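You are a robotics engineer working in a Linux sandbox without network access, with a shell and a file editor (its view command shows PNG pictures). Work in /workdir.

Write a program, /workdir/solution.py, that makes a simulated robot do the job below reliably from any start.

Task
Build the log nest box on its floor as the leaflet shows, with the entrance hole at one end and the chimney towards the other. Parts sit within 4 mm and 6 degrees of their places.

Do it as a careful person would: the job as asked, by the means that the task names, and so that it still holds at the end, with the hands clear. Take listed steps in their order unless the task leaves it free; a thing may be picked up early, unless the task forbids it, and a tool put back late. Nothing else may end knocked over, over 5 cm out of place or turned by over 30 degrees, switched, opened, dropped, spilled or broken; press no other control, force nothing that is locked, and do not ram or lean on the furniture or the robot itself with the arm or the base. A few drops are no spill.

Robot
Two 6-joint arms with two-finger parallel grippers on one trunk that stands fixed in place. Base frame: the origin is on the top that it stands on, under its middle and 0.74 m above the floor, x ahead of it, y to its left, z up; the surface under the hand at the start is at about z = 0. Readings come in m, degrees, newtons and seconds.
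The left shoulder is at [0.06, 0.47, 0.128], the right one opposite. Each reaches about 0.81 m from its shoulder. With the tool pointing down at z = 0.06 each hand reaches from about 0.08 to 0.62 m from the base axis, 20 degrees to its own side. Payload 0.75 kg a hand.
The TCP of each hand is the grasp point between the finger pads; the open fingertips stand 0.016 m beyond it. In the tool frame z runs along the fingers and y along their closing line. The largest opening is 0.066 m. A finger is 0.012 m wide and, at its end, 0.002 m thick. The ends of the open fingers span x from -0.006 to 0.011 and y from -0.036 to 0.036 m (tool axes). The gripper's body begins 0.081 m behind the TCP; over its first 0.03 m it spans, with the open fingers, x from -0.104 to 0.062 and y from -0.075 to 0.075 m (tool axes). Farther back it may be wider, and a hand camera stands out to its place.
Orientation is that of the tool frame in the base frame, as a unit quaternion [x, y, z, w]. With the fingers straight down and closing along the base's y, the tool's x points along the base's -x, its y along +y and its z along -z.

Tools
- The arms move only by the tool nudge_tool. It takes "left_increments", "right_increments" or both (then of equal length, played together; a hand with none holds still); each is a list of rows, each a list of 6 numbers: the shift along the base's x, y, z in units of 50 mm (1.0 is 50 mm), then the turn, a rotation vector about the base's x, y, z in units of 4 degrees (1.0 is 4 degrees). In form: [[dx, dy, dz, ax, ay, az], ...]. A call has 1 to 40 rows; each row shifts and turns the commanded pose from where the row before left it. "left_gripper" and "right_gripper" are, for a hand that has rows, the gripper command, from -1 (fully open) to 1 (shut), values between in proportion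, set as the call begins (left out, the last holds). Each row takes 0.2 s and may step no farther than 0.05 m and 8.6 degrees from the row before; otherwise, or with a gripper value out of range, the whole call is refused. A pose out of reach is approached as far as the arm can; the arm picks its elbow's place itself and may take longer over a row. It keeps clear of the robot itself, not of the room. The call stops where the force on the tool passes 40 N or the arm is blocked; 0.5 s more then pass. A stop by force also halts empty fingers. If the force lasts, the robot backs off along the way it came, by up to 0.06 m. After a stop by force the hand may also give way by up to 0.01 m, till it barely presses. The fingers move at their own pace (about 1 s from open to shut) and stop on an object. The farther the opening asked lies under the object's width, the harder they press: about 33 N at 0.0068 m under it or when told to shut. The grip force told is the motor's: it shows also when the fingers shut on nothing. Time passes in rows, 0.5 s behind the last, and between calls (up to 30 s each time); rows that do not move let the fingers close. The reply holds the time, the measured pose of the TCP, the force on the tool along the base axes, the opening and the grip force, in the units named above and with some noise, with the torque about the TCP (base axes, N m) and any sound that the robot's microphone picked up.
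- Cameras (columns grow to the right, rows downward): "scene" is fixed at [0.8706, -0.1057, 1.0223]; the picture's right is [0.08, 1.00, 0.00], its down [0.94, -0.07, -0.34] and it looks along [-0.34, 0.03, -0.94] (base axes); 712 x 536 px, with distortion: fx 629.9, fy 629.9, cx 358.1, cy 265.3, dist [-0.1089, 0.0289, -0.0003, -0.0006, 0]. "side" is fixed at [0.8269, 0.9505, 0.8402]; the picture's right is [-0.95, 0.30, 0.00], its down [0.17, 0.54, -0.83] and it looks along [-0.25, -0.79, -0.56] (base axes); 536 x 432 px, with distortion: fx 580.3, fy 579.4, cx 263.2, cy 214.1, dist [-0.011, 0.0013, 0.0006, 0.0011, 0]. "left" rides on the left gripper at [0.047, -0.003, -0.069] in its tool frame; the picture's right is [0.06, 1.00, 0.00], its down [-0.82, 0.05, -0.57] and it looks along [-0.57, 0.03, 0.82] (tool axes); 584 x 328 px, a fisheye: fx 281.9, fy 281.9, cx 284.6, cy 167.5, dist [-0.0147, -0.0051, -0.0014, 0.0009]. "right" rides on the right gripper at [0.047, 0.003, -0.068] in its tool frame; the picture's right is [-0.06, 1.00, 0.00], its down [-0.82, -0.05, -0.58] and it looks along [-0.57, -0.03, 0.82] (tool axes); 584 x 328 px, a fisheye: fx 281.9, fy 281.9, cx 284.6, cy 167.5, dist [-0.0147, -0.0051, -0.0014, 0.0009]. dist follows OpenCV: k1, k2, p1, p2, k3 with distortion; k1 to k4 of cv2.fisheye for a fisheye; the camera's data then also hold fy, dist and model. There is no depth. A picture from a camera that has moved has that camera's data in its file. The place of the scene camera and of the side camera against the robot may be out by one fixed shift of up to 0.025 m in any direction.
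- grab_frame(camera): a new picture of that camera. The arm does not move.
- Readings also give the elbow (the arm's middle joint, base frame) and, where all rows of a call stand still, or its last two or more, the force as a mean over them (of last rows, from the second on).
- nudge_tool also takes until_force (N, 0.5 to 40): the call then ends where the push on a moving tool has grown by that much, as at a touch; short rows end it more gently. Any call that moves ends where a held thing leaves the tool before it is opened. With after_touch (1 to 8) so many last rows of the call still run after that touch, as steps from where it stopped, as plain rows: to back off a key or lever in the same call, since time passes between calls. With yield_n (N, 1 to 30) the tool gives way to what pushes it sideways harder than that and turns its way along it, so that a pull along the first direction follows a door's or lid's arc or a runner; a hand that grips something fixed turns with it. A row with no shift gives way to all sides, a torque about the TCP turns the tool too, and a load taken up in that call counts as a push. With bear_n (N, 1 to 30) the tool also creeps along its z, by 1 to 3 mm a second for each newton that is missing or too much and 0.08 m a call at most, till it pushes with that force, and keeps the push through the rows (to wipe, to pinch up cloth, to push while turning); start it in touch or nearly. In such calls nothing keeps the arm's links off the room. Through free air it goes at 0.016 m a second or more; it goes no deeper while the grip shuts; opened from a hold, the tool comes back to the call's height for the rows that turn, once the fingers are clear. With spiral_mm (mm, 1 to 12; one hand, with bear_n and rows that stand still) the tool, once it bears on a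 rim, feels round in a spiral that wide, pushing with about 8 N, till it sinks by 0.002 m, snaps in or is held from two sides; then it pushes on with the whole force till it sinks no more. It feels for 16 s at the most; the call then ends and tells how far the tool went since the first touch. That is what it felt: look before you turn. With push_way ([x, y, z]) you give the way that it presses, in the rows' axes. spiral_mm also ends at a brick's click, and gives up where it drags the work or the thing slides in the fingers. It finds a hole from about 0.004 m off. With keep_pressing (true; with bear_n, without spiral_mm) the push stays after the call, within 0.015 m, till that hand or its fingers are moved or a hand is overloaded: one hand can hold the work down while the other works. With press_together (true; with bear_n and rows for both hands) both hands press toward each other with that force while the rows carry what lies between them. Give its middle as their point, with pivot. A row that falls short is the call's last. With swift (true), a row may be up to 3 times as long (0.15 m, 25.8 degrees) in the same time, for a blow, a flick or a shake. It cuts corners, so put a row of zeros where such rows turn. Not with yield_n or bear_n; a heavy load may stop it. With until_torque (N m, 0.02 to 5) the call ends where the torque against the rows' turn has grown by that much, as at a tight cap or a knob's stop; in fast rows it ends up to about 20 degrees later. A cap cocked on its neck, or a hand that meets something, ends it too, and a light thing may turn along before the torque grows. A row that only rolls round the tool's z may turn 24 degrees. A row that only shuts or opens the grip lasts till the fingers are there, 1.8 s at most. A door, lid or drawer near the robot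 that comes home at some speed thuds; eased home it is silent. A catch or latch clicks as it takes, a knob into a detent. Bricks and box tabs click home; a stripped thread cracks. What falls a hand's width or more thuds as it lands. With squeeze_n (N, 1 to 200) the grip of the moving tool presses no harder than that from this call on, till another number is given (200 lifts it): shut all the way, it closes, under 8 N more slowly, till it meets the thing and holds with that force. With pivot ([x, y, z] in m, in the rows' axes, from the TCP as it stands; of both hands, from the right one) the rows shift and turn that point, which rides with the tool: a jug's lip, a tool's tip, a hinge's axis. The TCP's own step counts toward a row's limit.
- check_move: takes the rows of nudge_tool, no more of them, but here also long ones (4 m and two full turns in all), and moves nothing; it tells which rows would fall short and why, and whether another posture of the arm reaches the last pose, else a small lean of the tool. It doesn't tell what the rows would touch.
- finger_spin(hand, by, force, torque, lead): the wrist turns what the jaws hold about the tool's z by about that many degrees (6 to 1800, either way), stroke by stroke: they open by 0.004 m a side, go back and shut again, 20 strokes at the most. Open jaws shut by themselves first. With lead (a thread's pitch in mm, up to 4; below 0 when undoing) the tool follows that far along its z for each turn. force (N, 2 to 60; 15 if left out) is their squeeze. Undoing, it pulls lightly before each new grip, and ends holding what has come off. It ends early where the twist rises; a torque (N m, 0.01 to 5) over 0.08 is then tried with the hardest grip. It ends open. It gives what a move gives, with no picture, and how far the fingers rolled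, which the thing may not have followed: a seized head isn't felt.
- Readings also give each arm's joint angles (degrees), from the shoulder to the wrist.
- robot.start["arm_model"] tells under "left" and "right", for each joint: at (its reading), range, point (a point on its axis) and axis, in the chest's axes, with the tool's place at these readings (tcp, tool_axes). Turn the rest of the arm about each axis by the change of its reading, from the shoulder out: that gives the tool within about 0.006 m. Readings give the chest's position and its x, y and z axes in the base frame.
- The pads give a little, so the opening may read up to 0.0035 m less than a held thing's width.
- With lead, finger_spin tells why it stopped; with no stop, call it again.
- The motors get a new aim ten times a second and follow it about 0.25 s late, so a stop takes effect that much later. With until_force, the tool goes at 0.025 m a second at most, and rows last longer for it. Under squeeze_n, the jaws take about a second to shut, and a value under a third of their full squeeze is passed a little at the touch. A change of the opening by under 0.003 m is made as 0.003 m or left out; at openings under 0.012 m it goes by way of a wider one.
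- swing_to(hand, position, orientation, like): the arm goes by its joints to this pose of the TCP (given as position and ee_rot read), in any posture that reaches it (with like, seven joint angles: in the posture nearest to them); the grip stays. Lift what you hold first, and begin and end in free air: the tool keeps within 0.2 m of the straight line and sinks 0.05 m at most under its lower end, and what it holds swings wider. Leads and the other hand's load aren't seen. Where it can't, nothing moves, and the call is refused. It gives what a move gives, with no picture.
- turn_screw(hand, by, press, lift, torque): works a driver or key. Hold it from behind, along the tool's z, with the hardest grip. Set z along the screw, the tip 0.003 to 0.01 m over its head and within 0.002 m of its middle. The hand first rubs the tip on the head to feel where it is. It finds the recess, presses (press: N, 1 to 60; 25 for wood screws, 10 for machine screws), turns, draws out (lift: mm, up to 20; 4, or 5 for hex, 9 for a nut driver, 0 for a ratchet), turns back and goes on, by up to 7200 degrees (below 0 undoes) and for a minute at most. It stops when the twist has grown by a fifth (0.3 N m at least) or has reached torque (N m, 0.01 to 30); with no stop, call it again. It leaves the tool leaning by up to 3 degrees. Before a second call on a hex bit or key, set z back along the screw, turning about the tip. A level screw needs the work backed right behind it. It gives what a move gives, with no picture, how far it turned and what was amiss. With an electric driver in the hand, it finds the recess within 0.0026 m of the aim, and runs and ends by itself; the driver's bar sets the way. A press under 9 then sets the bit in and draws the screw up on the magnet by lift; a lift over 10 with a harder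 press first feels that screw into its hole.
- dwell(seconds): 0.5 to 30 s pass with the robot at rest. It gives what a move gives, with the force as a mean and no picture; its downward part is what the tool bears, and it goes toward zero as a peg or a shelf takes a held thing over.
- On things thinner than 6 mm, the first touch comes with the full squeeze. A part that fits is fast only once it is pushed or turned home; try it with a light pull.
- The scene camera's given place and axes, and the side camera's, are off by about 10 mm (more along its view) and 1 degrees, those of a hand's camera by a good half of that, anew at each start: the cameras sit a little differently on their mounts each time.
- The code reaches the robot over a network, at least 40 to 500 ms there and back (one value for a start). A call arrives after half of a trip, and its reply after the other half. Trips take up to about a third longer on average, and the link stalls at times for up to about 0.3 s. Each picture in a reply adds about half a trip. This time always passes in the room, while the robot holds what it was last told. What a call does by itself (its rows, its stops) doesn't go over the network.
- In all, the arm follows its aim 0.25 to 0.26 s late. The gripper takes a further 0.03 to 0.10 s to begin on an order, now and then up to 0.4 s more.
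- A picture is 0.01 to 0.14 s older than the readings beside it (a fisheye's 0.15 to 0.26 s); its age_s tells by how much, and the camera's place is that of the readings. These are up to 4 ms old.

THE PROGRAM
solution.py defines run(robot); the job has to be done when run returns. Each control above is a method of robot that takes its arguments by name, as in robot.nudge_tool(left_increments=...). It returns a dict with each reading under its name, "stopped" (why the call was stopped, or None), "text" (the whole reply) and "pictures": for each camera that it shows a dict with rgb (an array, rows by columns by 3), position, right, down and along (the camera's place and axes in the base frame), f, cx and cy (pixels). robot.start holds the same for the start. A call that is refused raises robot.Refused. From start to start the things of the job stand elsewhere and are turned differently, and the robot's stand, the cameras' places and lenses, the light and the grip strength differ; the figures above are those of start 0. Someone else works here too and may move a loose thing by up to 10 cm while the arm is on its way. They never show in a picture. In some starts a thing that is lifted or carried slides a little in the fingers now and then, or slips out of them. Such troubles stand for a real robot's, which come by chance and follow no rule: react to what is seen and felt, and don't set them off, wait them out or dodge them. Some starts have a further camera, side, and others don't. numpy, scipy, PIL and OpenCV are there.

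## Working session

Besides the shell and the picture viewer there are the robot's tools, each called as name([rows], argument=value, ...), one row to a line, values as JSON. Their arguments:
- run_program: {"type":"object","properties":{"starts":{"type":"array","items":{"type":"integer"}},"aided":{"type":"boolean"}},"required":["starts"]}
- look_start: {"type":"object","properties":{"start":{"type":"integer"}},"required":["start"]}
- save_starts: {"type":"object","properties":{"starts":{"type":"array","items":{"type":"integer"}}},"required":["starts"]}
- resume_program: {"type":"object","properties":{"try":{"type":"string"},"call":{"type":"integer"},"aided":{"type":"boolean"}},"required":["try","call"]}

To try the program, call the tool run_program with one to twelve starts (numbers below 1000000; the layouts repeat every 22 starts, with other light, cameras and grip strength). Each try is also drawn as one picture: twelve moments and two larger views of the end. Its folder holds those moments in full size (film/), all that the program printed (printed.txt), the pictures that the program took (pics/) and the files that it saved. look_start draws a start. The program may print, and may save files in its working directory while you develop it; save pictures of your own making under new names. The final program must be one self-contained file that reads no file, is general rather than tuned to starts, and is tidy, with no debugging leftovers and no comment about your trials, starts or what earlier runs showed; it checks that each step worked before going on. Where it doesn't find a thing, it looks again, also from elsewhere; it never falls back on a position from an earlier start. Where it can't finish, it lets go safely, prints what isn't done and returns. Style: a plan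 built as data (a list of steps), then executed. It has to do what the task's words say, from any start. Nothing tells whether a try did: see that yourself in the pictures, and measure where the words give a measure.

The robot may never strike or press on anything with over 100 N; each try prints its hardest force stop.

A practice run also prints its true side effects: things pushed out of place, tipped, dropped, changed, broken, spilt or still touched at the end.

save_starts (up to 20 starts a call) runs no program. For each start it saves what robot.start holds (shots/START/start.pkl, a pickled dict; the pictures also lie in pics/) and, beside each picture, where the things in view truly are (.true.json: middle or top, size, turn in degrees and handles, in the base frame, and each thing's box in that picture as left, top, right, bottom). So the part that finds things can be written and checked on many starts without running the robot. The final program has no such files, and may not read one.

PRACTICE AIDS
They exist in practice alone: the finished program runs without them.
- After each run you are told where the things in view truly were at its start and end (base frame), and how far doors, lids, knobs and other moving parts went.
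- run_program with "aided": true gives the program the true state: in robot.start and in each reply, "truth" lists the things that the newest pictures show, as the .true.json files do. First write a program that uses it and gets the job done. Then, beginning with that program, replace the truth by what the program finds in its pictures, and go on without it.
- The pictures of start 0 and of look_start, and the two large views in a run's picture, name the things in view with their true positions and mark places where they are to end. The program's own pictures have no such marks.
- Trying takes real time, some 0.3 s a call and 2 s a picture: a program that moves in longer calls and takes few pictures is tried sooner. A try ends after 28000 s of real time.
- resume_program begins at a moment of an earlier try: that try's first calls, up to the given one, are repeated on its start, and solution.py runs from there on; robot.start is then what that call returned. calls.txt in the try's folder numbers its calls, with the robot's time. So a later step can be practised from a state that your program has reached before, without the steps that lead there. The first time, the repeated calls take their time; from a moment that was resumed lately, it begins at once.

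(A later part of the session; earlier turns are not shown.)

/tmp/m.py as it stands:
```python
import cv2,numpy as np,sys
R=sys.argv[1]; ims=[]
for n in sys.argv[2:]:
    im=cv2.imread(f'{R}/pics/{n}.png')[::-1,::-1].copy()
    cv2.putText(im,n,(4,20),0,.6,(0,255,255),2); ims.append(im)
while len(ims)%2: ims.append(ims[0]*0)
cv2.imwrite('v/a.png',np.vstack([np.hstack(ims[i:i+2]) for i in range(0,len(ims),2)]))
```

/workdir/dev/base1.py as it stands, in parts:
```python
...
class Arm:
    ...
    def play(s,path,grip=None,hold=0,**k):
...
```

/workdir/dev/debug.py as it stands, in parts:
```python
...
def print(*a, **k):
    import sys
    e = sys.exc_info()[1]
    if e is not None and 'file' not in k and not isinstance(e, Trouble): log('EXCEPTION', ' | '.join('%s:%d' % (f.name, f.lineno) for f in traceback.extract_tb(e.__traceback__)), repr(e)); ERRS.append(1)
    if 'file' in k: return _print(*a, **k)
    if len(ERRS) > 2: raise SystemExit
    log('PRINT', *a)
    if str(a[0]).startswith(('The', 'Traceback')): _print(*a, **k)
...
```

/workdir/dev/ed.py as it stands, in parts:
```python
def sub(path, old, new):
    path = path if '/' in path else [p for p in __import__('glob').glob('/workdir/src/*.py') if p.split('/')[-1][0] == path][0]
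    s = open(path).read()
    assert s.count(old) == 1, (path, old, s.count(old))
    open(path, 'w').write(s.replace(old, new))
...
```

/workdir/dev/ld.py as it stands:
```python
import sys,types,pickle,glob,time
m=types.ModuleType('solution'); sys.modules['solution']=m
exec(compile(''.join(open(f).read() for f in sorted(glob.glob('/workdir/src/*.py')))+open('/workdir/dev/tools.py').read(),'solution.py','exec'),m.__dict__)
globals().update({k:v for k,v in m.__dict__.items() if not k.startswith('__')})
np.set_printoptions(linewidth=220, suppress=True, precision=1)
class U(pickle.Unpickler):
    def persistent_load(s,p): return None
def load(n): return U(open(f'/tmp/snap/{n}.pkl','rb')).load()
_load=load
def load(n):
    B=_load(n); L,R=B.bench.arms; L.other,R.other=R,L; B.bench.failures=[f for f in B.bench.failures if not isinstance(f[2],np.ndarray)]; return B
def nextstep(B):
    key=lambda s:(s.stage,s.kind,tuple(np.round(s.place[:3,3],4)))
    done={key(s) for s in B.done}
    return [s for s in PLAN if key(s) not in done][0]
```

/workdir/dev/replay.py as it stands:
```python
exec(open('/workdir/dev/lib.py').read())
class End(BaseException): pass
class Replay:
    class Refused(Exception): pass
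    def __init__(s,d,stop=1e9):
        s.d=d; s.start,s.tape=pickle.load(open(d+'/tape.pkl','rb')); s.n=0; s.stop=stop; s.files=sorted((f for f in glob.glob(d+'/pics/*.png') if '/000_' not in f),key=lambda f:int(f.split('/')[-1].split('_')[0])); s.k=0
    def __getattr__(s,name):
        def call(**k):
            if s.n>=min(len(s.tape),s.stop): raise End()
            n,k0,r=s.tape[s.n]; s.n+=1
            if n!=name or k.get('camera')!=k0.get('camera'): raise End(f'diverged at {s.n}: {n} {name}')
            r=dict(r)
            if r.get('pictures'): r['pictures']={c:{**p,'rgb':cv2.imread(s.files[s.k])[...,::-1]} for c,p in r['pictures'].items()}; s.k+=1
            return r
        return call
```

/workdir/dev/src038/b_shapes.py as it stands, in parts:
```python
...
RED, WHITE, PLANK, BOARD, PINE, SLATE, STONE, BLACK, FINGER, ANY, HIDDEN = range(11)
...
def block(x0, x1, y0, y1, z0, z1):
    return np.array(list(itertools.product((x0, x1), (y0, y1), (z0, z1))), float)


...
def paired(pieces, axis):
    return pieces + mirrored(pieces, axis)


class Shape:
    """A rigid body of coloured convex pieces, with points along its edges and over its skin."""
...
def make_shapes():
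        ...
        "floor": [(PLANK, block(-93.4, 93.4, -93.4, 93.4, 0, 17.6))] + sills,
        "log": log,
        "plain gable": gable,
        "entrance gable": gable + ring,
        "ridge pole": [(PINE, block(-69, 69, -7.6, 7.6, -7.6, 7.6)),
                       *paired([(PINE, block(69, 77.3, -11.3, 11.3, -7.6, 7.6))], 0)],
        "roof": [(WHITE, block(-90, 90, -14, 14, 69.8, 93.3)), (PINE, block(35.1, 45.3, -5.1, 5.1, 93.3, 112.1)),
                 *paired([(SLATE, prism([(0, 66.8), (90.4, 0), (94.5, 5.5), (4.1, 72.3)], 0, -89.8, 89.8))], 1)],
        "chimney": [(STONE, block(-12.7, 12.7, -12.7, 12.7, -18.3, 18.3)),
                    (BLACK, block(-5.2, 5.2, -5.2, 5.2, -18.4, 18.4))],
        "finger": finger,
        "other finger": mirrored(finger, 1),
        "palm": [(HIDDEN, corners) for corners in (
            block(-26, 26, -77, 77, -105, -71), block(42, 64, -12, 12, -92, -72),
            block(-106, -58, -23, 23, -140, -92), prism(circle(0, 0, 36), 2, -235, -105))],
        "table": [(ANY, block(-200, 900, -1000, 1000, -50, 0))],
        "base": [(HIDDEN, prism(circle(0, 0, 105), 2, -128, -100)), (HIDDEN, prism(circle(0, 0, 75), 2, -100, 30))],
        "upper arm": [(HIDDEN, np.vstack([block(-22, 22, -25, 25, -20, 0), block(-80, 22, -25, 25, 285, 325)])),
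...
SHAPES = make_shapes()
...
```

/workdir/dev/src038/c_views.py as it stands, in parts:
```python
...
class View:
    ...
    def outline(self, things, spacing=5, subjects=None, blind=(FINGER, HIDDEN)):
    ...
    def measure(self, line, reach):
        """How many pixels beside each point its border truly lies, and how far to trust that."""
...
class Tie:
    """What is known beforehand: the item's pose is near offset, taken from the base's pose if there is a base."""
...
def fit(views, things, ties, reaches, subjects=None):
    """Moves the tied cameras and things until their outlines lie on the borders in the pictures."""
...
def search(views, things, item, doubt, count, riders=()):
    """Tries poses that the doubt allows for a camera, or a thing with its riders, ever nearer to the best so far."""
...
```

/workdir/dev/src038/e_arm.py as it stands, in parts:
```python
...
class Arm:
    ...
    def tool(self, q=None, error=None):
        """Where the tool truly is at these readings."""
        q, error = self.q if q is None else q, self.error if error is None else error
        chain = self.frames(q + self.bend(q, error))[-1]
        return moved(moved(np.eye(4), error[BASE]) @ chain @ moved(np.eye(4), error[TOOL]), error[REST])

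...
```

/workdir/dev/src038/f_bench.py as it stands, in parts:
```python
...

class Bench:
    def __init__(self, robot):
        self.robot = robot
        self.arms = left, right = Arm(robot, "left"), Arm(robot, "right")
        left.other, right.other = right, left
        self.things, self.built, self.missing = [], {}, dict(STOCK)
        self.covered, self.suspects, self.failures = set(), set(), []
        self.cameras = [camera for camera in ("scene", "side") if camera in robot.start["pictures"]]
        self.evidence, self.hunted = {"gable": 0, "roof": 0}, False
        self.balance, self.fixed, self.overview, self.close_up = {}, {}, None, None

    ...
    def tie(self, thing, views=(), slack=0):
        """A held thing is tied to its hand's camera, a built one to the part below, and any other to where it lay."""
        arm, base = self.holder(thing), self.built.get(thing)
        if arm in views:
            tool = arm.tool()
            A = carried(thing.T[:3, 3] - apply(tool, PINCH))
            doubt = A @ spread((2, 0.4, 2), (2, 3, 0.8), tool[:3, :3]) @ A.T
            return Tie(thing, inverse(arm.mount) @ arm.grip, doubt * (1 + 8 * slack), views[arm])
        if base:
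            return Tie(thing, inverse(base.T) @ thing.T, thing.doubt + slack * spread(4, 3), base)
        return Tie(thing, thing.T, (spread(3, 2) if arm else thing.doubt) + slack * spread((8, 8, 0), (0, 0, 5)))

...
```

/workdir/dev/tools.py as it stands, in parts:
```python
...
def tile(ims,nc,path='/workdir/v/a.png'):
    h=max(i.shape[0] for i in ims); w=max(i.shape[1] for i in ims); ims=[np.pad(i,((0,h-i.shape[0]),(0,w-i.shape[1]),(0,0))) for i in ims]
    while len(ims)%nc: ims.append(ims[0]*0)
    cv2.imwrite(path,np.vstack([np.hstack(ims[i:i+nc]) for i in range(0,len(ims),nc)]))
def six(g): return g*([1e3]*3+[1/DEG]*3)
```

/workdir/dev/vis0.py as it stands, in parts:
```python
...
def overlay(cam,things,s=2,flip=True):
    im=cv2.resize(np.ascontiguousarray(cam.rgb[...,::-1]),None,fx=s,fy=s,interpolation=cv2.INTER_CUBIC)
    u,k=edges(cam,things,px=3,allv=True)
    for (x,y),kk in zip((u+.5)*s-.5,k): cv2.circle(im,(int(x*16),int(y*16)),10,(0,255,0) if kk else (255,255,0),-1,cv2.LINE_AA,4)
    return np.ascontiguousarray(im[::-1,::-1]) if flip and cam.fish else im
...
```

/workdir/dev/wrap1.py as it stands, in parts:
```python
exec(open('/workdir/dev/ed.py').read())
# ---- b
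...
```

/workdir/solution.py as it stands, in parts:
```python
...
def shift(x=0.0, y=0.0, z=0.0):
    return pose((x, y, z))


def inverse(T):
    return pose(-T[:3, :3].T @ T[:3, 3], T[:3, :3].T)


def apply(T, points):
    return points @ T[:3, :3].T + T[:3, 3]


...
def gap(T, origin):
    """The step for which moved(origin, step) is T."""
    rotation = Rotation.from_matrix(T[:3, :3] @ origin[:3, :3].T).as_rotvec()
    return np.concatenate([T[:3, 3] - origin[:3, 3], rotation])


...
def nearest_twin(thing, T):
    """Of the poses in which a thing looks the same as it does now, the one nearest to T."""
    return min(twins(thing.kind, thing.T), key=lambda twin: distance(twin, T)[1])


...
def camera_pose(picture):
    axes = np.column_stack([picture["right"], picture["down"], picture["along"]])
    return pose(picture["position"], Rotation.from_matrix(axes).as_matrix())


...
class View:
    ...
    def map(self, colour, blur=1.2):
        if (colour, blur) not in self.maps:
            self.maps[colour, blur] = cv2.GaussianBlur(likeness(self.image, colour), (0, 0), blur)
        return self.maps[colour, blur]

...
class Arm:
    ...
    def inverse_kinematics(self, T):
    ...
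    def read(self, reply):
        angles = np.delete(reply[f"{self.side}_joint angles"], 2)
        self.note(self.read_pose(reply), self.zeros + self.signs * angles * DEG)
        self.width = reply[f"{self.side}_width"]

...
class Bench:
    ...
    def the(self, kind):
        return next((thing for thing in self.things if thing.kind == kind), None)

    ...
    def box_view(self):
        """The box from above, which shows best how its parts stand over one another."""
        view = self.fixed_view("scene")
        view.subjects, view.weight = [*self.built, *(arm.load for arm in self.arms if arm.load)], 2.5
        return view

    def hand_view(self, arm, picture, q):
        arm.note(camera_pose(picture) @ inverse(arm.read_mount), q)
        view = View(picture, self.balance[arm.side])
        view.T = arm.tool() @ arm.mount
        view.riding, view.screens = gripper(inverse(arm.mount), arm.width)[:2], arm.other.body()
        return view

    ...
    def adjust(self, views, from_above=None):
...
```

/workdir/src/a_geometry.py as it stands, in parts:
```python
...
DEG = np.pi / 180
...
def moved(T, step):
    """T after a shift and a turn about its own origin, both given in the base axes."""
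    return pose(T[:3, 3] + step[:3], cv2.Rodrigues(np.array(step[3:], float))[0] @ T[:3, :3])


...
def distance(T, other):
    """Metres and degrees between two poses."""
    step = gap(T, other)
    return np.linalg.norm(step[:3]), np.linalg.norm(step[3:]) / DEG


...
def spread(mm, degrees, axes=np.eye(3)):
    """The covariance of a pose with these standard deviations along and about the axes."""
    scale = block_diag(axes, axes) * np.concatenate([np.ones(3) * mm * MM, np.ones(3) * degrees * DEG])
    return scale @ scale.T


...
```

```bash
cd /workdir; md5sum solution.py dev/solution_final_038.py; cat > dev/a6.py <<'EOF'
exec(open('/workdir/dev/ld.py').read())
import json
def pic(run,n):
    p=json.load(open(f'runs/{run}/pics/{n}.json')); p['rgb']=cv2.imread(f'runs/{run}/pics/{n}.png')[...,::-1]; return p
run='038_start220'; ims=[]
B=load('039_start220_748'); b=B.bench; L,R=b.arms; step=nextstep(B); roof=b.the('roof'); ch=b.the('chimney')
for n in map(int,sys.argv[1:]):
    Ps={L:pic(run,f'{n}_left'),R:pic(run,f'{n+1}_right')}
    b.grab=lambda cam: pic(run,f'{n+2}_scene')
    for rep in range(3):
        qs={a:a.inverse_kinematics(camera_pose(P)@inverse(a.read_mount)) for a,P in Ps.items()}
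        for a in Ps: a.q=qs[a]
        vs={a:b.hand_view(a,P,qs[a]) for a,P in Ps.items()}
        sup=b.adjust(vs,b.box_view())
        rel=inverse(roof.T@shift(.0402,0,.1113)); c=nearest_twin(ch,roof.T); g=six(gap(rel@c,np.eye(4))); bot=apply(rel@c,np.array([0,0,-.0183]))*1e3
        print(n,rep,'chimney vs peg',g,'foot',bot,'sup ch %d/%d roof %d/%d'%(sup[ch].found,sup[ch].expected,sup[roof].found,sup[roof].expected),'roof on floor',six(gap(inverse(b.the('floor').T)@roof.T,shift(z=.1053))))
    ims+= [overlay(v,b.things,1.)[::-1,::-1] for v in vs.values()]
tile(ims[:8],2)
EOF
export OMP_NUM_THREADS=1; python3 dev/a6.py 715 719 723 744 749 753 774 778 782 787 808 812 817
```

```text
f8771ef914e90ac8b1e1aa9898a4093e  solution.py
f8771ef914e90ac8b1e1aa9898a4093e  dev/solution_final_038.py
715 0 chimney vs peg [ 1.3 -1.4 41.5  6.4  9.4 15. ] foot [-1.9  0.2 23.5] sup ch 91/109 roof 238/263 roof on floor [-0.8  0.7  0.5 -0.   0.2 -0.2]
715 1 chimney vs peg [ 1.4 -1.3 41.5  6.2  9.4 15.3] foot [-1.8  0.2 23.5] sup ch 91/109 roof 226/263 roof on floor [-0.7  0.7  0.5  0.   0.2 -0.1]
715 2 chimney vs peg [ 1.4 -1.3 41.5  6.1  9.4 15.3] foot [-1.8  0.2 23.6] sup ch 91/109 roof 227/262 roof on floor [-0.6  0.7  0.5  0.   0.2 -0. ]
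719 0 chimney vs peg [ 0.2  0.1 22.6  1.   8.3 14.7] foot [-2.5  0.   4.4] sup ch 85/104 roof 291/329 roof on floor [-0.7  0.4  0.4 -0.   0.3 -0.2]
719 1 chimney vs peg [ 0.2  0.1 22.5  0.8  8.3 14.8] foot [-2.5 -0.   4.4] sup ch 94/113 roof 294/330 roof on floor [-0.6  0.4  0.4 -0.   0.3 -0.2]
719 2 chimney vs peg [ 0.2  0.  22.6  0.9  8.3 14.9] foot [-2.5 -0.   4.5] sup ch 94/113 roof 295/330 roof on floor [-0.6  0.3  0.4 -0.   0.3 -0.2]
723 0 chimney vs peg [-0.7 -0.4 21.3  0.2  8.1 14.8] foot [-3.3 -0.7  3.1] sup ch 88/112 roof 298/339 roof on floor [-0.9  0.7  0.4 -0.1  0.3 -0. ]
723 1 chimney vs peg [-0.7 -0.4 21.3  0.2  8.  14.7] foot [-3.3 -0.7  3.1] sup ch 89/112 roof 299/340 roof on floor [-0.9  0.7  0.3 -0.   0.3 -0. ]
723 2 chimney vs peg [-0.7 -0.4 21.3  0.3  8.  14.6] foot [-3.3 -0.7  3.1] sup ch 89/112 roof 298/340 roof on floor [-1.   0.7  0.3 -0.   0.3 -0. ]
744 0 chimney vs peg [ 2.3  0.6 38.3  3.   8.3 14. ] foot [-0.4  1.2 20.2] sup ch 97/119 roof 231/281 roof on floor [-1.4  1.7  0.2  0.   0.2  0.4]
744 1 chimney vs peg [ 2.3  0.6 38.2  3.1  8.3 14. ] foot [-0.4  1.3 20.2] sup ch 97/119 roof 232/278 roof on floor [-1.4  1.8  0.3  0.1  0.2  0.5]
744 2 chimney vs peg [ 2.3  0.6 38.2  3.1  8.3 14. ] foot [-0.5  1.3 20.2] sup ch 96/119 roof 235/279 roof on floor [-1.4  1.9  0.2  0.1  0.2  0.5]
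749 0 chimney vs peg [-0.5 -2.5 27.2  5.5  8.7 14.9] foot [-3.4 -1.1  9.2] sup ch 85/107 roof 290/329 roof on floor [-1.6  1.8  0.1  0.1  0.3  0.3]
749 1 chimney vs peg [-0.4 -2.5 27.2  5.5  8.7 14.8] foot [-3.4 -1.1  9.2] sup ch 85/107 roof 291/329 roof on floor [-1.6  1.8  0.1  0.1  0.3  0.3]
749 2 chimney vs peg [-0.4 -2.4 27.2  5.6  8.7 14.7] foot [-3.4 -1.   9.2] sup ch 85/107 roof 291/329 roof on floor [-1.6  1.7  0.1  0.1  0.3  0.3]
753 0 chimney vs peg [-0.4 -2.3 21.4  4.7  8.1 14.8] foot [-3.1 -1.1  3.3] sup ch 84/105 roof 296/339 roof on floor [-1.5  1.8  0.1  0.1  0.3  0.4]
753 1 chimney vs peg [-0.4 -2.3 21.4  4.8  8.1 14.9] foot [-3.2 -1.1  3.3] sup ch 85/106 roof 298/339 roof on floor [-1.6  1.8  0.1  0.   0.3  0.4]
753 2 chimney vs peg [-0.4 -2.3 21.4  4.8  8.1 15. ] foot [-3.2 -1.1  3.3] sup ch 84/106 roof 296/337 roof on floor [-1.6  1.9  0.1  0.1  0.3  0.4]
774 0 chimney vs peg [ 2.8 -3.  38.9  7.   8.  14.2] foot [-0.  -1.1 20.9] sup ch 101/118 roof 232/275 roof on floor [-2.1  2.6  0.2  0.1  0.2  0.7]
774 1 chimney vs peg [ 2.8 -3.  38.9  6.8  8.  14.1] foot [ 0.  -1.2 20.9] sup ch 101/118 roof 233/276 roof on floor [-2.1  2.6  0.1  0.1  0.2  0.7]
774 2 chimney vs peg [ 2.8 -3.  38.9  6.7  7.9 14. ] foot [ 0.  -1.2 20.9] sup ch 101/118 roof 233/276 roof on floor [-2.   2.7  0.1  0.1  0.2  0.7]
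778 0 chimney vs peg [-0.1 -1.9 21.5  4.9  7.5 14.6] foot [-2.6 -0.7  3.5] sup ch 93/114 roof 303/343 roof on floor [-2.1  2.6  0.   0.1  0.3  0.7]
778 1 chimney vs peg [-0.  -1.9 21.6  4.9  7.5 14.6] foot [-2.6 -0.6  3.5] sup ch 95/114 roof 298/344 roof on floor [-2.2  2.5 -0.   0.1  0.3  0.7]
778 2 chimney vs peg [-0.  -1.9 21.6  4.9  7.5 14.6] foot [-2.6 -0.6  3.5] sup ch 95/114 roof 299/344 roof on floor [-2.2  2.5 -0.   0.1  0.3  0.7]
782 0 chimney vs peg [ 0.3 -2.8 24.5  4.6  8.3 15.9] foot [-2.5 -1.8  6.5] sup ch 100/117 roof 317/343 roof on floor [-2.1  2.5 -0.   0.1  0.3  0.7]
782 1 chimney vs peg [ 0.3 -2.8 24.5  4.6  8.3 15.9] foot [-2.5 -1.8  6.5] sup ch 100/117 roof 319/343 roof on floor [-2.1  2.6 -0.   0.1  0.3  0.8]
782 2 chimney vs peg [ 0.3 -2.8 24.5  4.5  8.3 16. ] foot [-2.5 -1.8  6.5] sup ch 98/117 roof 319/342 roof on floor [-2.1  2.7 -0.   0.1  0.2  0.8]
787 0 chimney vs peg [ 0.9 -2.7 21.2  4.2  9.6 15.3] foot [-2.2 -1.8  3.2] sup ch 96/116 roof 323/341 roof on floor [-2.4  2.8 -0.1  0.1  0.2  0.9]
787 1 chimney vs peg [ 1.  -2.7 21.2  4.2  9.6 15.4] foot [-2.3 -1.8  3.2] sup ch 96/116 roof 321/341 roof on floor [-2.4  2.9 -0.1  0.   0.2  0.9]
787 2 chimney vs peg [ 0.9 -2.7 21.2  4.1  9.7 15.5] foot [-2.3 -1.8  3.2] sup ch 96/116 roof 322/341 roof on floor [-2.4  2.9 -0.1  0.   0.2  0.9]
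808 0 chimney vs peg [ 2.2 -3.5 36.7  5.2  8.  16.6] foot [-0.6 -2.2 18.7] sup ch 97/119 roof 271/296 roof on floor [-2.8  3.1 -0.   0.1  0.2  1. ]
808 1 chimney vs peg [ 2.2 -3.5 36.7  5.   8.  16.5] foot [-0.5 -2.3 18.7] sup ch 97/119 roof 272/296 roof on floor [-2.7  3.3 -0.1  0.2  0.2  1. ]
808 2 chimney vs peg [ 2.2 -3.5 36.7  5.   7.9 16.4] foot [-0.5 -2.3 18.7] sup ch 97/119 roof 270/296 roof on floor [-2.7  3.3 -0.1  0.2  0.2  1.1]
812 0 chimney vs peg [-0.3 -3.8 24.2  3.9  8.6 16. ] foot [-3.2 -3.   6.2] sup ch 100/116 roof 314/341 roof on floor [-2.7  3.2 -0.3  0.2  0.2  1.1]
812 1 chimney vs peg [-0.3 -3.8 24.2  3.7  8.6 16. ] foot [-3.2 -3.   6.2] sup ch 100/116 roof 313/341 roof on floor [-2.6  3.3 -0.3  0.2  0.2  1.2]
812 2 chimney vs peg [-0.3 -3.8 24.2  3.7  8.6 16. ] foot [-3.2 -3.   6.2] sup ch 100/116 roof 313/341 roof on floor [-2.5  3.3 -0.2  0.2  0.2  1.2]
817 0 chimney vs peg [ 1.4 -2.8 21.   3.2  9.  15.4] foot [-1.6 -2.2  2.9] sup ch 95/116 roof 311/343 roof on floor [-2.6  3.5 -0.1  0.1  0.2  1.3]
817 1 chimney vs peg [ 1.4 -2.8 21.   3.3  9.  15.4] foot [-1.6 -2.1  2.9] sup ch 96/116 roof 312/343 roof on floor [-2.6  3.5 -0.1  0.1  0.2  1.3]
817 2 chimney vs peg [ 1.4 -2.8 21.   3.3  9.  15.4] foot [-1.6 -2.1  2.9] sup ch 96/116 roof 311/343 roof on floor [-2.6  3.5 -0.2  0.1  0.2  1.4]
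```

```bash
cd /workdir; cp v/a.png v/b.png; python3 /tmp/m.py runs/038_start220 706_left 708_left 712_left 715_left 980_left 982_left 986_left 989_left
```

```text
(no output)
```

View /workdir/v/a.png

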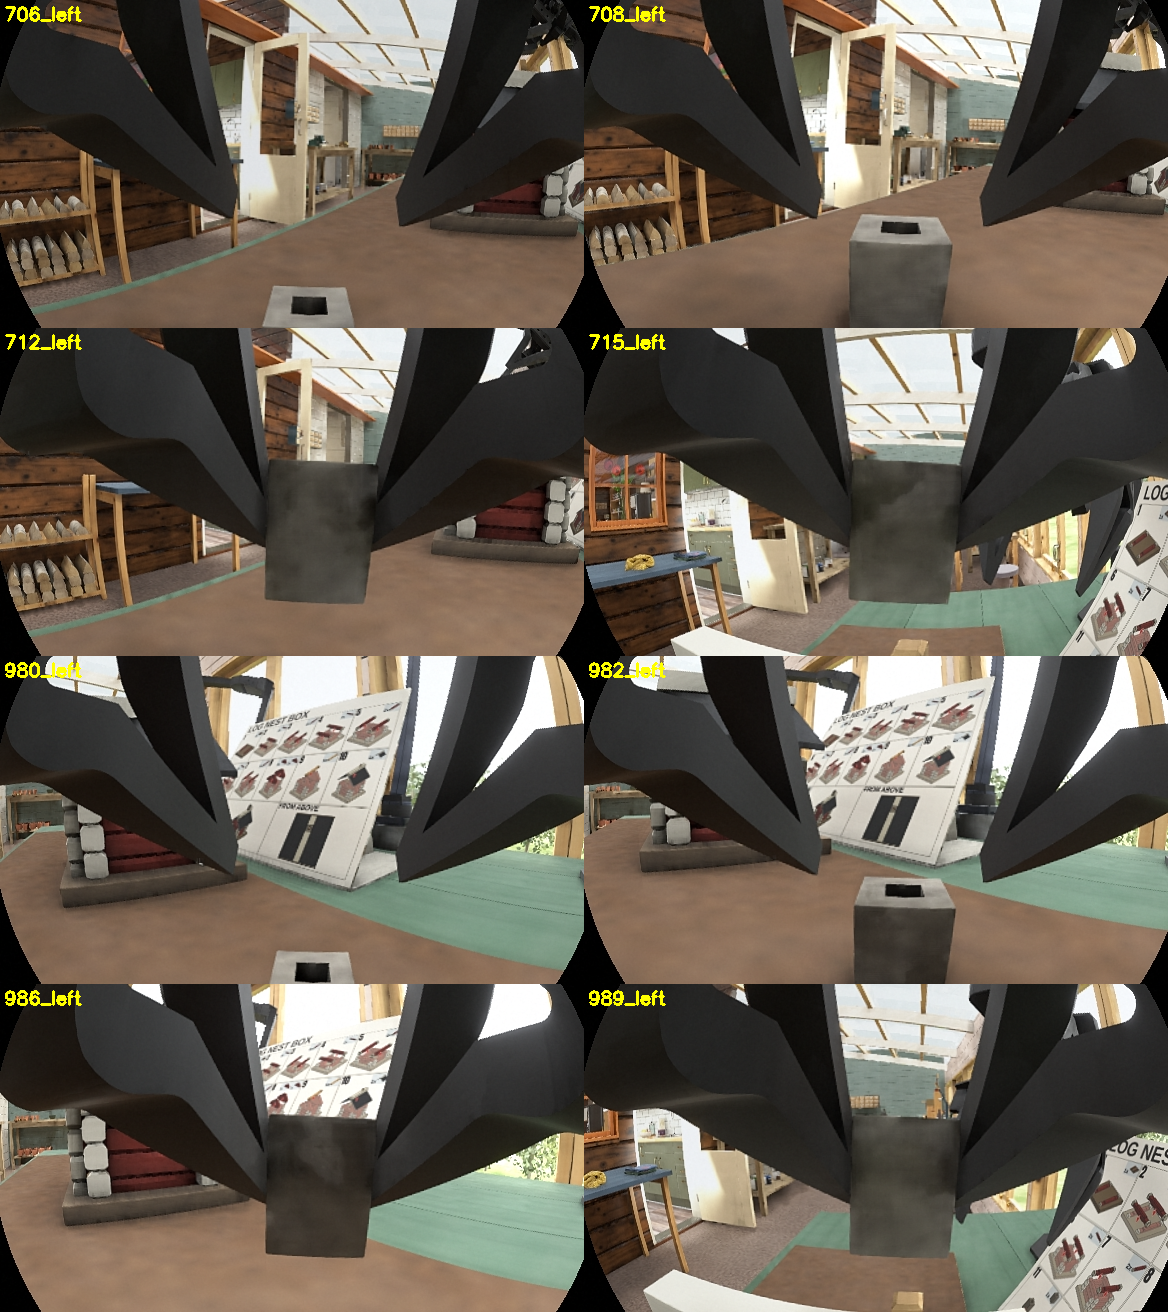

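View /workdir/v/b.png

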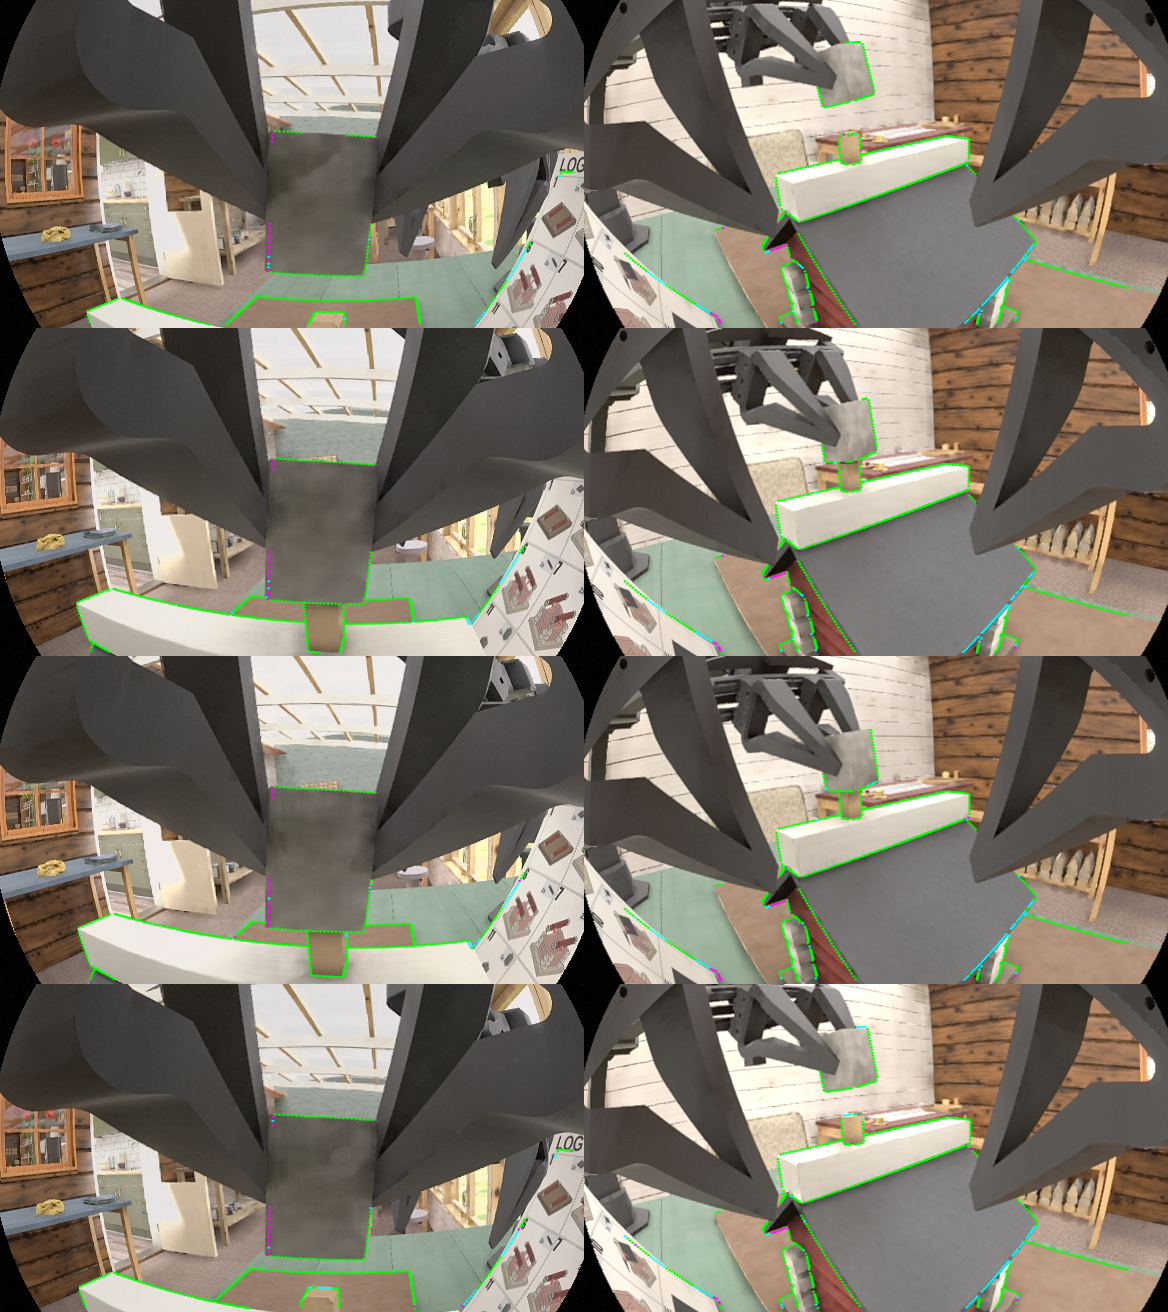

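```bash
cd /workdir; cat > dev/a7.py <<'EOF'
import re,glob,collections,numpy as np
np.set_printoptions(linewidth=200,suppress=True,precision=1)
rows=collections.defaultdict(list)
for f in sorted(glob.glob('runs/02[3-9]*/log.txt')+glob.glob('runs/03*/log.txt')):
    cur={}
    for l in open(f):
        m=re.search(r'> take (left|right) ([a-z ]+?)\s*$',l)
        if m: cur[m[1][0]]=dict(kind=m[2],g=[],f=f.split('/')[1],n=l.split()[0][1:],s=[]); rows[m[2]].append(cur[m[1][0]])
        if ' look ' in l:
            for m in re.finditer(r' ([lr]) \d+/\d+ d\[[^\]]*\] load (\d+)/(\d+) g\[([^\]]*)\]',l):
                if m[1] in cur: cur[m[1]]['g'].append([float(x) for x in m[4].split()]); cur[m[1]]['s'].append(int(m[2])/(int(m[3])+2))
for k,v in rows.items():
    v=[h for h in v if h['g']]
    first=np.array([h['g'][0] for h in v]); mx=np.array([np.abs(np.cumsum(h['g'],0)).max(0) for h in v])
    print(k,len(v),'first share',np.percentile([h['s'][0] for h in v],[0,5,25,50]).round(2).tolist())
    for p in 50,90,99,100: print('  ',p,'first',np.percentile(np.abs(first),p,axis=0),'max cum',np.percentile(mx,p,axis=0))
    for i in np.argsort(-np.hypot(mx[:,3],mx[:,5]))[:4]: print('     ',v[i]['f'],v[i]['n'],mx[i],'first',first[i],'%.2f'%v[i]['s'][0])
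EOF
python3 dev/a7.py
```

```text
log 563 first share [0.54, 0.77, 0.92, 0.95]
   50 first [0.7 0.1 0.5 0.3 0.3 0.1] max cum [1.7 0.1 0.8 0.8 0.5 0.3]
   90 first [1.9 0.4 1.6 0.9 0.7 0.5] max cum [3.1 0.5 2.2 1.7 1.2 0.8]
   99 first [2.9 2.1 2.9 2.5 1.5 1.2] max cum [ 5.3  2.3  5.3 15.3  5.5  5.2]
   100 first [ 6.4  3.7  7.9 16.6  2.6  7.9] max cum [ 8.5  5.3 12.6 88.9 19.4 14.8]
      037_start211 83 [ 0.7  0.1  0.5 88.9  0.4 13.8] first [-0.7 -0.1  0.5 -0.2 -0.2 -0.1] 0.99
      037_start210 86 [ 0.9  0.3  0.3 88.7  0.3 14.8] first [ 0.9  0.1  0.   0.2 -0.1 -0.1] 0.94
      036_start200 464 [ 1.4  4.8 12.6 29.2 11.5  2.1] first [-0.8 -3.6 -0.1 16.6 -1.6  0.4] 0.71
      036_start201 109 [ 2.5  0.3  3.4 19.9  3.2 12.5] first [-2.5 -0.2  0.8  1.  -0.6 -0.6] 0.87
entrance gable 70 first share [0.79, 0.85, 0.92, 0.94]
   50 first [0.5 0.4 0.5 0.4 0.8 0.3] max cum [0.8 0.6 0.8 0.6 0.9 0.3]
   90 first [1.3 0.9 1.5 1.  2.  0.8] max cum [3.1 1.1 2.4 1.2 2.1 0.8]
   99 first [1.9 1.7 2.1 1.5 2.5 1.2] max cum [4.1 1.8 3.9 1.8 3.9 1.2]
   100 first [2.7 1.7 2.2 1.6 2.5 1.2] max cum [4.6 2.1 5.4 1.9 4.2 1.2]
      023_start152 369 [3.7 1.5 1.4 1.9 1.8 1.1] first [-1.1  1.  -0.4 -1.6 -1.  -1.1] 0.93
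      039_start220 446 [0.5 2.1 0.2 1.8 0.7 1. ] first [ 0.4  1.7 -0.2 -1.4 -0.7  1. ] 0.93
      037_start200 360 [0.8 1.7 0.4 1.5 1.  1.2] first [ 0.5 -1.7  0.4  1.5 -1.  -1.2] 0.91
      023_start147 529 [2.6 1.1 0.6 1.4 2.  1.2] first [-1.   0.7  0.  -1.3 -0.8 -1.2] 0.94
plain gable 40 first share [0.88, 0.92, 0.95, 0.97]
   50 first [0.8 0.5 0.4 0.5 0.2 0.1] max cum [1.1 0.6 0.6 0.6 0.7 0.2]
   90 first [1.5 1.1 0.8 1.  1.  0.4] max cum [1.8 1.1 1.1 1.1 1.5 0.5]
   99 first [1.9 1.5 1.3 1.6 1.3 0.5] max cum [2.6 1.5 2.9 1.6 3.8 0.6]
   100 first [2.  1.6 1.5 1.6 1.3 0.5] max cum [2.8 1.6 3.8 1.6 4.6 0.6]
      029_start157 427 [2.2 1.6 0.2 1.6 0.7 0.1] first [-2.   1.6 -0.1 -1.6 -0.7  0. ] 0.96
      028_start163 591 [1.2 1.4 0.6 1.5 1.2 0.1] first [ 1.2  1.4  0.4 -1.5  1.2 -0.1] 0.96
      030_start158 510 [1.1 1.3 1.  1.2 0.3 0.4] first [-0.8  0.7  0.6 -0.7 -0.2  0.4] 0.95
      037_start200 458 [1.2 1.1 0.7 1.  0.9 0.6] first [-0.5  0.5  0.1 -0.5 -0.9  0.5] 0.97
ridge pole 110 first share [0.46, 0.67, 0.78, 0.86]
   50 first [0.9 0.2 1.  0.4 0.6 0.1] max cum [2.  0.3 2.  1.3 1.5 0.6]
   90 first [2.9 0.3 2.9 0.9 1.5 0.4] max cum [4.7 0.5 4.5 3.8 4.5 2. ]
   99 first [4.  0.5 5.5 1.6 3.3 1. ] max cum [19.3  1.1  8.6  9.9  9.5  4.4]
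   100 first [ 4.3  1.9  7.4 83.6  3.3 29.7] max cum [21.2  2.2 11.3 85.7 11.2 30.4]
      037_start210 614 [ 4.1  0.4  1.6 85.7  0.5 30.4] first [ -1.    0.2  -0.7  83.6  -0.3 -29.7] 0.86
      029_start160 528 [ 4.5  0.6  4.4 10.2  0.7  1.7] first [ 0.6  0.   2.   1.  -0.7  0.1] 0.92
      030_start165 563 [8.4 0.5 4.9 7.1 4.3 3.1] first [ 0.4  0.1 -1.2  0.4 -0.6 -0.1] 0.81
      030_start165 616 [3.1 0.5 3.  6.7 5.2 2.3] first [ 2.4  0.2 -2.  -0.8 -0.1 -0.1] 0.84
roof 69 first share [0.86, 0.91, 0.95, 0.98]
   50 first [0.5 0.3 0.5 0.2 0.3 0.1] max cum [0.7 0.4 0.7 0.3 0.4 0.1]
   90 first [1.5 0.8 2.3 0.7 0.6 0.3] max cum [3.7 0.8 3.8 0.7 2.7 0.4]
   99 first [3.1 1.3 4.7 1.1 1.4 0.7] max cum [17.1  2.4 14.9  1.6 17.1  1.1]
   100 first [5.3 1.6 5.9 1.3 2.4 1.1] max cum [23.9  2.7 16.3  1.8 21.2  1.1]
      028_start154 888 [23.9  2.7 16.3  1.8 21.2  0.6] first [ 1.   0.9 -0.2 -0.8  0.3  0.1] 0.98
      028_start154 630 [12.8  2.2  9.6  1.4 12.   0.9] first [-1.8  1.   5.9 -0.8  0.9 -0.2] 0.98
      028_start154 1151 [4.1 2.1 3.7 1.5 4.3 0.5] first [ 1.2  0.   0.2 -0.1  0.3 -0. ] 0.95
      030_start160 602 [13.9  1.9 14.3  1.1 15.1  1.1] first [-1.5  1.2  2.9 -1.   0.7 -0.3] 0.96
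chimney 38 first share [0.49, 0.68, 0.75, 0.8]
   50 first [1.4 0.1 1.4 0.3 1.  0.1] max cum [1.6 0.2 1.9 0.9 2.  0.3]
   90 first [2.5 0.2 2.3 1.  2.1 0.4] max cum [2.7 0.4 2.7 2.  5.5 0.8]
   99 first [3.  0.4 3.1 1.5 4.4 0.5] max cum [ 5.3  0.9  6.3  6.2 10.2  1.7]
   100 first [3.1 0.4 3.4 1.5 5.5 0.5] max cum [ 6.6  1.1  7.4  8.5 10.6  2.1]
      023_start147 800 [6.6 1.1 7.4 8.5 9.5 2.1] first [-0.6  0.1 -0.6 -0.2  0.7  0. ] 0.77
      037_start210 763 [1.2 0.6 1.2 2.4 2.7 0.4] first [-0.1  0.2  0.2 -0.7 -0.  -0.1] 0.81
      028_start161 636 [2.3 0.4 2.8 2.2 2.  0.9] first [-2.3 -0.2  2.6 -0.  -1.2 -0.4] 0.77
      036_start201 852 [2.7 0.1 1.5 2.3 1.5 0.6] first [-2.6 -0.1  1.3 -1.4  1.5  0. ] 0.89
```

```bash
cd /workdir; cat > dev/a8.py <<'EOF'
exec(open('/workdir/dev/ld.py').read())
import json
def pic(run,n):
    p=json.load(open(f'runs/{run}/pics/{n}.json')); p['rgb']=cv2.imread(f'runs/{run}/pics/{n}.png')[...,::-1]; return p
run='038_start220'
for w,h in (12.7,18.3),(13,18.3),(13,18),(13.3,18),(13,17.7),(12.7,18),(12.7,17.7):
    SHAPES['chimney']=Shape([(STONE, block(-w,w,-w,w,-h,h)),(BLACK, block(-5.2, 5.2, -5.2, 5.2, -h-.1, h+.1))])
    B=load('039_start220_748'); b=B.bench; L,R=b.arms; roof=b.the('roof'); ch=b.the('chimney'); out=[]
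    for n in 715,719,744,774,1131,1135:
        Ps={L:pic(run,f'{n}_left'),R:pic(run,f'{n+1}_right')}
        for rep in range(2):
            qs={a:a.inverse_kinematics(camera_pose(P)@inverse(a.read_mount)) for a,P in Ps.items()}
            for a in Ps: a.q=qs[a]
            vs={a:b.hand_view(a,P,qs[a]) for a,P in Ps.items()}
            sup=b.adjust(vs)
        r=[]
        for v in vs.values():
            l=v.outline(b.things,3,[ch]); o,t=v.measure(l,4); r.append('%.2f'%np.sqrt((o[t>0]**2).mean()))
        nrm=L.grip[:3,:3][:,np.abs(L.grip[1,:3]).argmax()]
        out.append('%.2f %s tilt %.1f y %.1f|'%(sup[ch].share,'/'.join(r),np.arccos(abs(nrm[1]))/DEG,L.grip[1,3]*1e3))
    print(w,h,*out)
EOF
export OMP_NUM_THREADS=1; python3 dev/a8.py; ls shots | head -3; python3 - <<'EOF'
import json,glob
for f in glob.glob('/workdir/shots/*/*.true.json')+glob.glob('/workdir/shots/*/pics/*.true.json'):
    d=json.load(open(f)); L=d if isinstance(d,list) else d.get('things',d)
    names={t['name'] for t in L}; print(names); break
EOF
```

```text
12.7 18.3 0.82 1.96/0.46 tilt 0.4 y -0.5| 0.79 1.76/1.25 tilt 0.8 y -0.4| 0.82 1.67/0.68 tilt 0.5 y -0.4| 0.84 1.90/0.44 tilt 0.1 y -0.5| 0.81 1.57/1.32 tilt 0.6 y 0.2| 0.81 1.23/1.21 tilt 2.0 y 0.1|
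13 18.3 0.94 0.77/0.54 tilt 0.3 y 0.1| 0.94 0.45/1.29 tilt 0.5 y 0.0| 0.95 0.43/0.45 tilt 0.4 y 0.0| 0.95 0.67/0.54 tilt 0.4 y -0.0| 0.89 1.20/1.41 tilt 0.7 y -0.2| 0.92 0.85/0.68 tilt 1.7 y -0.1|
13 18 0.95 0.72/0.60 tilt 0.7 y 0.1| 0.96 0.33/1.20 tilt 1.0 y 0.1| 0.97 0.32/0.18 tilt 1.0 y 0.1| 0.96 0.65/0.37 tilt 0.6 y 0.1| 0.91 1.01/1.50 tilt 0.7 y 0.1| 0.92 0.70/0.78 tilt 0.5 y 0.1|
13.3 18 0.83 0.87/0.80 tilt 0.7 y -0.1| 0.82 0.78/1.46 tilt 1.2 y 0.0| 0.82 0.84/0.54 tilt 1.5 y -0.0| 0.89 0.86/0.57 tilt 1.2 y 0.2| 0.78 1.29/1.56 tilt 1.3 y -0.1| 0.83 1.08/0.92 tilt 0.3 y -0.3|
13 17.7 0.91 0.67/0.72 tilt 0.9 y 0.1| 0.94 0.52/1.41 tilt 1.7 y 0.2| 0.98 0.50/0.36 tilt 2.1 y 0.3| 0.94 0.72/0.67 tilt 1.5 y 0.3| 0.88 1.05/1.28 tilt 1.6 y 0.2| 0.82 0.67/1.46 tilt 1.3 y 0.1|
12.7 18 0.86 0.98/0.44 tilt 0.4 y 0.0| 0.90 0.68/1.32 tilt 0.6 y -0.0| 0.86 0.82/0.61 tilt 0.4 y -0.1| 0.85 0.99/0.27 tilt 0.3 y -0.2| 0.92 0.93/1.40 tilt 0.5 y -0.1| 0.89 0.62/1.10 tilt 1.8 y -0.0|
12.7 17.7 0.92 0.79/0.59 tilt 0.5 y 0.2| 0.95 0.36/1.43 tilt 0.8 y 0.2| 0.98 0.32/0.36 tilt 0.6 y 0.1| 0.94 0.77/0.55 tilt 0.4 y 0.1| 0.94 0.85/1.41 tilt 0.3 y 0.0| 0.94 0.31/1.02 tilt 0.2 y 0.1|
0
1
10
{'ridge pole', 'plain gable', 'nest box floor', 'entrance gable', 'notched log'}
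```

```bash
cd /workdir; cat > dev/a9.py <<'EOF'
exec(open('/workdir/dev/ld.py').read())
import json
def pic(run,n):
    p=json.load(open(f'runs/{run}/pics/{n}.json')); p['rgb']=cv2.imread(f'runs/{run}/pics/{n}.png')[...,::-1]; return p
run='038_start220'; rnd=np.random.default_rng(1)
B=load('039_start220_748'); b=B.bench; L,R=b.arms
def look(b,L,n):
    P=pic(run,f'{n}_left'); L.q=q=L.inverse_kinematics(camera_pose(P)@inverse(L.read_mount))
    return b.adjust({L:b.hand_view(L,P,q)})[L.load]
def tilt(g): return np.arccos(min(1,np.abs(g[1,:3]).max()))/DEG
for _ in range(3): look(b,L,712)
g0=L.grip; res=[]
for k in range(30):
    B=load('039_start220_748'); b=B.bench; L,R=b.arms
    n=g0[:3,np.abs(g0[1,:3]).argmax()]; n=n*np.sign(n[1])
    L.grip=moved(g0,[0,-g0[1,3],0,*np.cross(n,(0,1,0))]); L.grip=moved(L.grip,rnd.normal(size=6)*[.0025,0,.0025,0,2*DEG,0])
    s=look(b,L,712); res.append((tilt(L.grip),distance(L.grip,g0)[0]*1e3,s.share))
a=np.array(res); print('tilt',np.sort(a[:,0])[::-1][:12],'off',np.sort(a[:,1])[::-1][:12],'share',np.sort(a[:,2]*100)[:12])
EOF
export OMP_NUM_THREADS=1; echo old; python3 dev/a9.py
python3 - <<'EOF'
exec(open('/workdir/dev/ed.py').read())
sub('b','''        "chimney": [(STONE, block(-12.7, 12.7, -12.7, 12.7, -18.3, 18.3)),
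                    (BLACK, block(-5.2, 5.2, -5.2, 5.2, -18.4, 18.4))],''','''        "chimney": [(STONE, block(-12.9, 12.9, -12.9, 12.9, -17.9, 17.9)),
                    (BLACK, block(-5.2, 5.2, -5.2, 5.2, -18, 18))],''')
EOF
echo shape; python3 dev/a9.py
python3 - <<'EOF'
exec(open('/workdir/dev/ed.py').read())
sub('f','''            doubt = A @ spread((2, 0.4, 2), (2, 3, 0.8), tool[:3, :3]) @ A.T
''','''            doubt = A @ spread((2, 0.4, 2), WOBBLE.get(thing.kind, (2, 3, 0.8)), tool[:3, :3]) @ A.T
''')
sub('f','''

class Bench:''','''
# How far a held thing may turn about the tool's axes between two looks, where its flat faces leave it less play.
WOBBLE = {"chimney": (0.4, 3, 0.4)}


class Bench:''')
EOF
echo both; python3 dev/a9.py; sed -n 1,18p src/f_bench.py
```

```text
old
tilt [15.9 13.1  8.3  1.5  1.3  0.9  0.7  0.5  0.2  0.2  0.   0. ] off [11.6 10.1  9.4  9.3  6.8  5.4  5.1  4.7  4.4  3.8  3.6  3.4] share [38.7 40.8 41.9 49.5 50.  50.5 50.8 51.4 51.4 54.1 54.5 54.5]
shape
tilt [0.3 0.3 0.3 0.3 0.3 0.2 0.2 0.2 0.2 0.2 0.2 0.2] off [6.8 6.1 5.4 4.4 3.8 0.8 0.6 0.4 0.3 0.3 0.3 0.2] share [33.8 35.7 40.5 42.7 47.8 87.  94.3 94.3 94.3 94.3 94.3 94.3]
both
tilt [0.2 0.2 0.2 0.2 0.1 0.1 0.1 0.1 0.1 0.1 0.1 0.1] off [6.8 6.1 5.4 4.4 3.8 0.8 0.4 0.3 0.3 0.3 0.2 0.1] share [37.5 37.8 38.4 40.3 47.8 93.4 94.3 94.3 94.3 94.3 94.3 94.3]


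# ---------------------------------------------------------------- the bench: what lies where, and free ways through it

STOCK = {"board": 1, "floor": 1, "roof": 1, "log": 12, "leaflet": 1,
         "plain gable": 1, "entrance gable": 1, "ridge pole": 1, "chimney": 1}
OTHER_GABLE = {"plain gable": "entrance gable", "entrance gable": "plain gable"}
TABLE = Thing("table", np.eye(4))
STEEP, SHALLOW = (45, 60, 75), (15, 30, 45)
SURE = spread((1, 1, 0.3), (0.15, 0.15, 0.5))
SEATED, JUST_LET_GO, ROUGHLY = spread((0.45, 0.45, 0.2), (0.15, 0.15, 0.3)), spread(2, 2), spread(3, 3)

# How far a held thing may turn about the tool's axes between two looks, where its flat faces leave it less play.
WOBBLE = {"chimney": (0.4, 3, 0.4)}


class Bench:
    def __init__(self, robot):
```

```bash
cd /workdir; cat dev/holds.py | head -30; cat > dev/a10.py <<'EOF'
exec(open('/workdir/dev/ld.py').read())
data=[]
for f in sorted(glob.glob('/tmp/hold/*.pkl')):
    if '029_start160' in f: continue
    things,t,vs,tool,width,share,first=pickle.load(open(f,'rb'))
    if t.kind=='ridge pole': data.append((f,things,t,vs,t.T))
print(len(data),sorted({d[0].split('/')[-1][:12] for d in data}))
data=data[::max(1,len(data)//40)]
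def test(w,hw,L,c,cw,ch):
    SHAPES['ridge pole']=Shape([(PINE, block(-c, c, -w, w, -hw, hw)),*paired([(PINE, block(c, L, -cw, cw, -ch, ch))], 0)])
    s=[]
    for f,things,t,vs,T in data:
        t.T=T; s.append(fit(vs[:1],things,[Tie(t,T,spread(1.5,2))],(4,2,2),[t])[t].share)
    return np.mean(s)
base=[7.6,7.6,77.3,69,11.3,7.6]; print('base %.3f'%test(*base))
for i,d in enumerate((.25,.25,.6,.6,.4,.3)):
    print(i,['%.3f'%test(*[x+k*d*(j==i or (i==1 and j==5)) for j,x in enumerate(base)]) for k in (-2,-1,1,2)],flush=True)
EOF
export OMP_NUM_THREADS=1; timeout 560 python3 dev/a10.py
```

```text
# holds.py RUNDIR [stop] : replay and pickle looks at held bars -> /tmp/hold/RUN_n.pkl
exec(open('/workdir/dev/replay.py').read())
import os, shutil, types, copy
d=os.path.abspath(sys.argv[1]); name=os.path.basename(d); stop=int(sys.argv[2]) if len(sys.argv)>2 else 1e9
w='/tmp/rp_'+name; shutil.rmtree(w,ignore_errors=True); os.makedirs(w); os.makedirs('/tmp/hold',exist_ok=True); os.chdir(w)
m=types.ModuleType('solution'); sys.modules['solution']=m
exec(compile(open(d+'/solution.py').read(),'solution.py','exec'),m.__dict__)
c0=m.Bench.take_in; K=[0]; last=[None]
def c(self,views,support,before):
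    c0(self,views,support,before)
    for arm,view in views.items():
        t=arm.load
        if t and t.kind in('log','ridge pole'):
            first=last[0] is not t; last[0]=t
            if first or t.kind!='log' or support[t].share<.85:
                vs=[copy.copy(v) for v in [view]+[v for v in views.values() if v is not view]]
                for v in vs: v.maps={}
                K[0]+=1; pickle.dump((self.things,t,vs,arm.tool(),arm.width,support[t].share,first),open(f'/tmp/hold/{name}_{m.SPY.n:04d}.pkl','wb'))
m.Bench.take_in=c
try: m.run(Replay(d,stop))
except End as e: print('end',e)
print(name,K)
71 ['030_start158', '035_start184', '035_start187', '036_start201', '036_start204', '036_start209']
base 0.891
0 ['0.843', '0.869', '0.893', '0.888']
1 ['0.896', '0.893', '0.888', '0.891']
2 ['0.895', '0.896', '0.886', '0.878']
3 ['0.879', '0.886', '0.897', '0.892']
4 ['0.864', '0.884', '0.887', '0.864']
5 ['0.909', '0.899', '0.884', '0.888']
```

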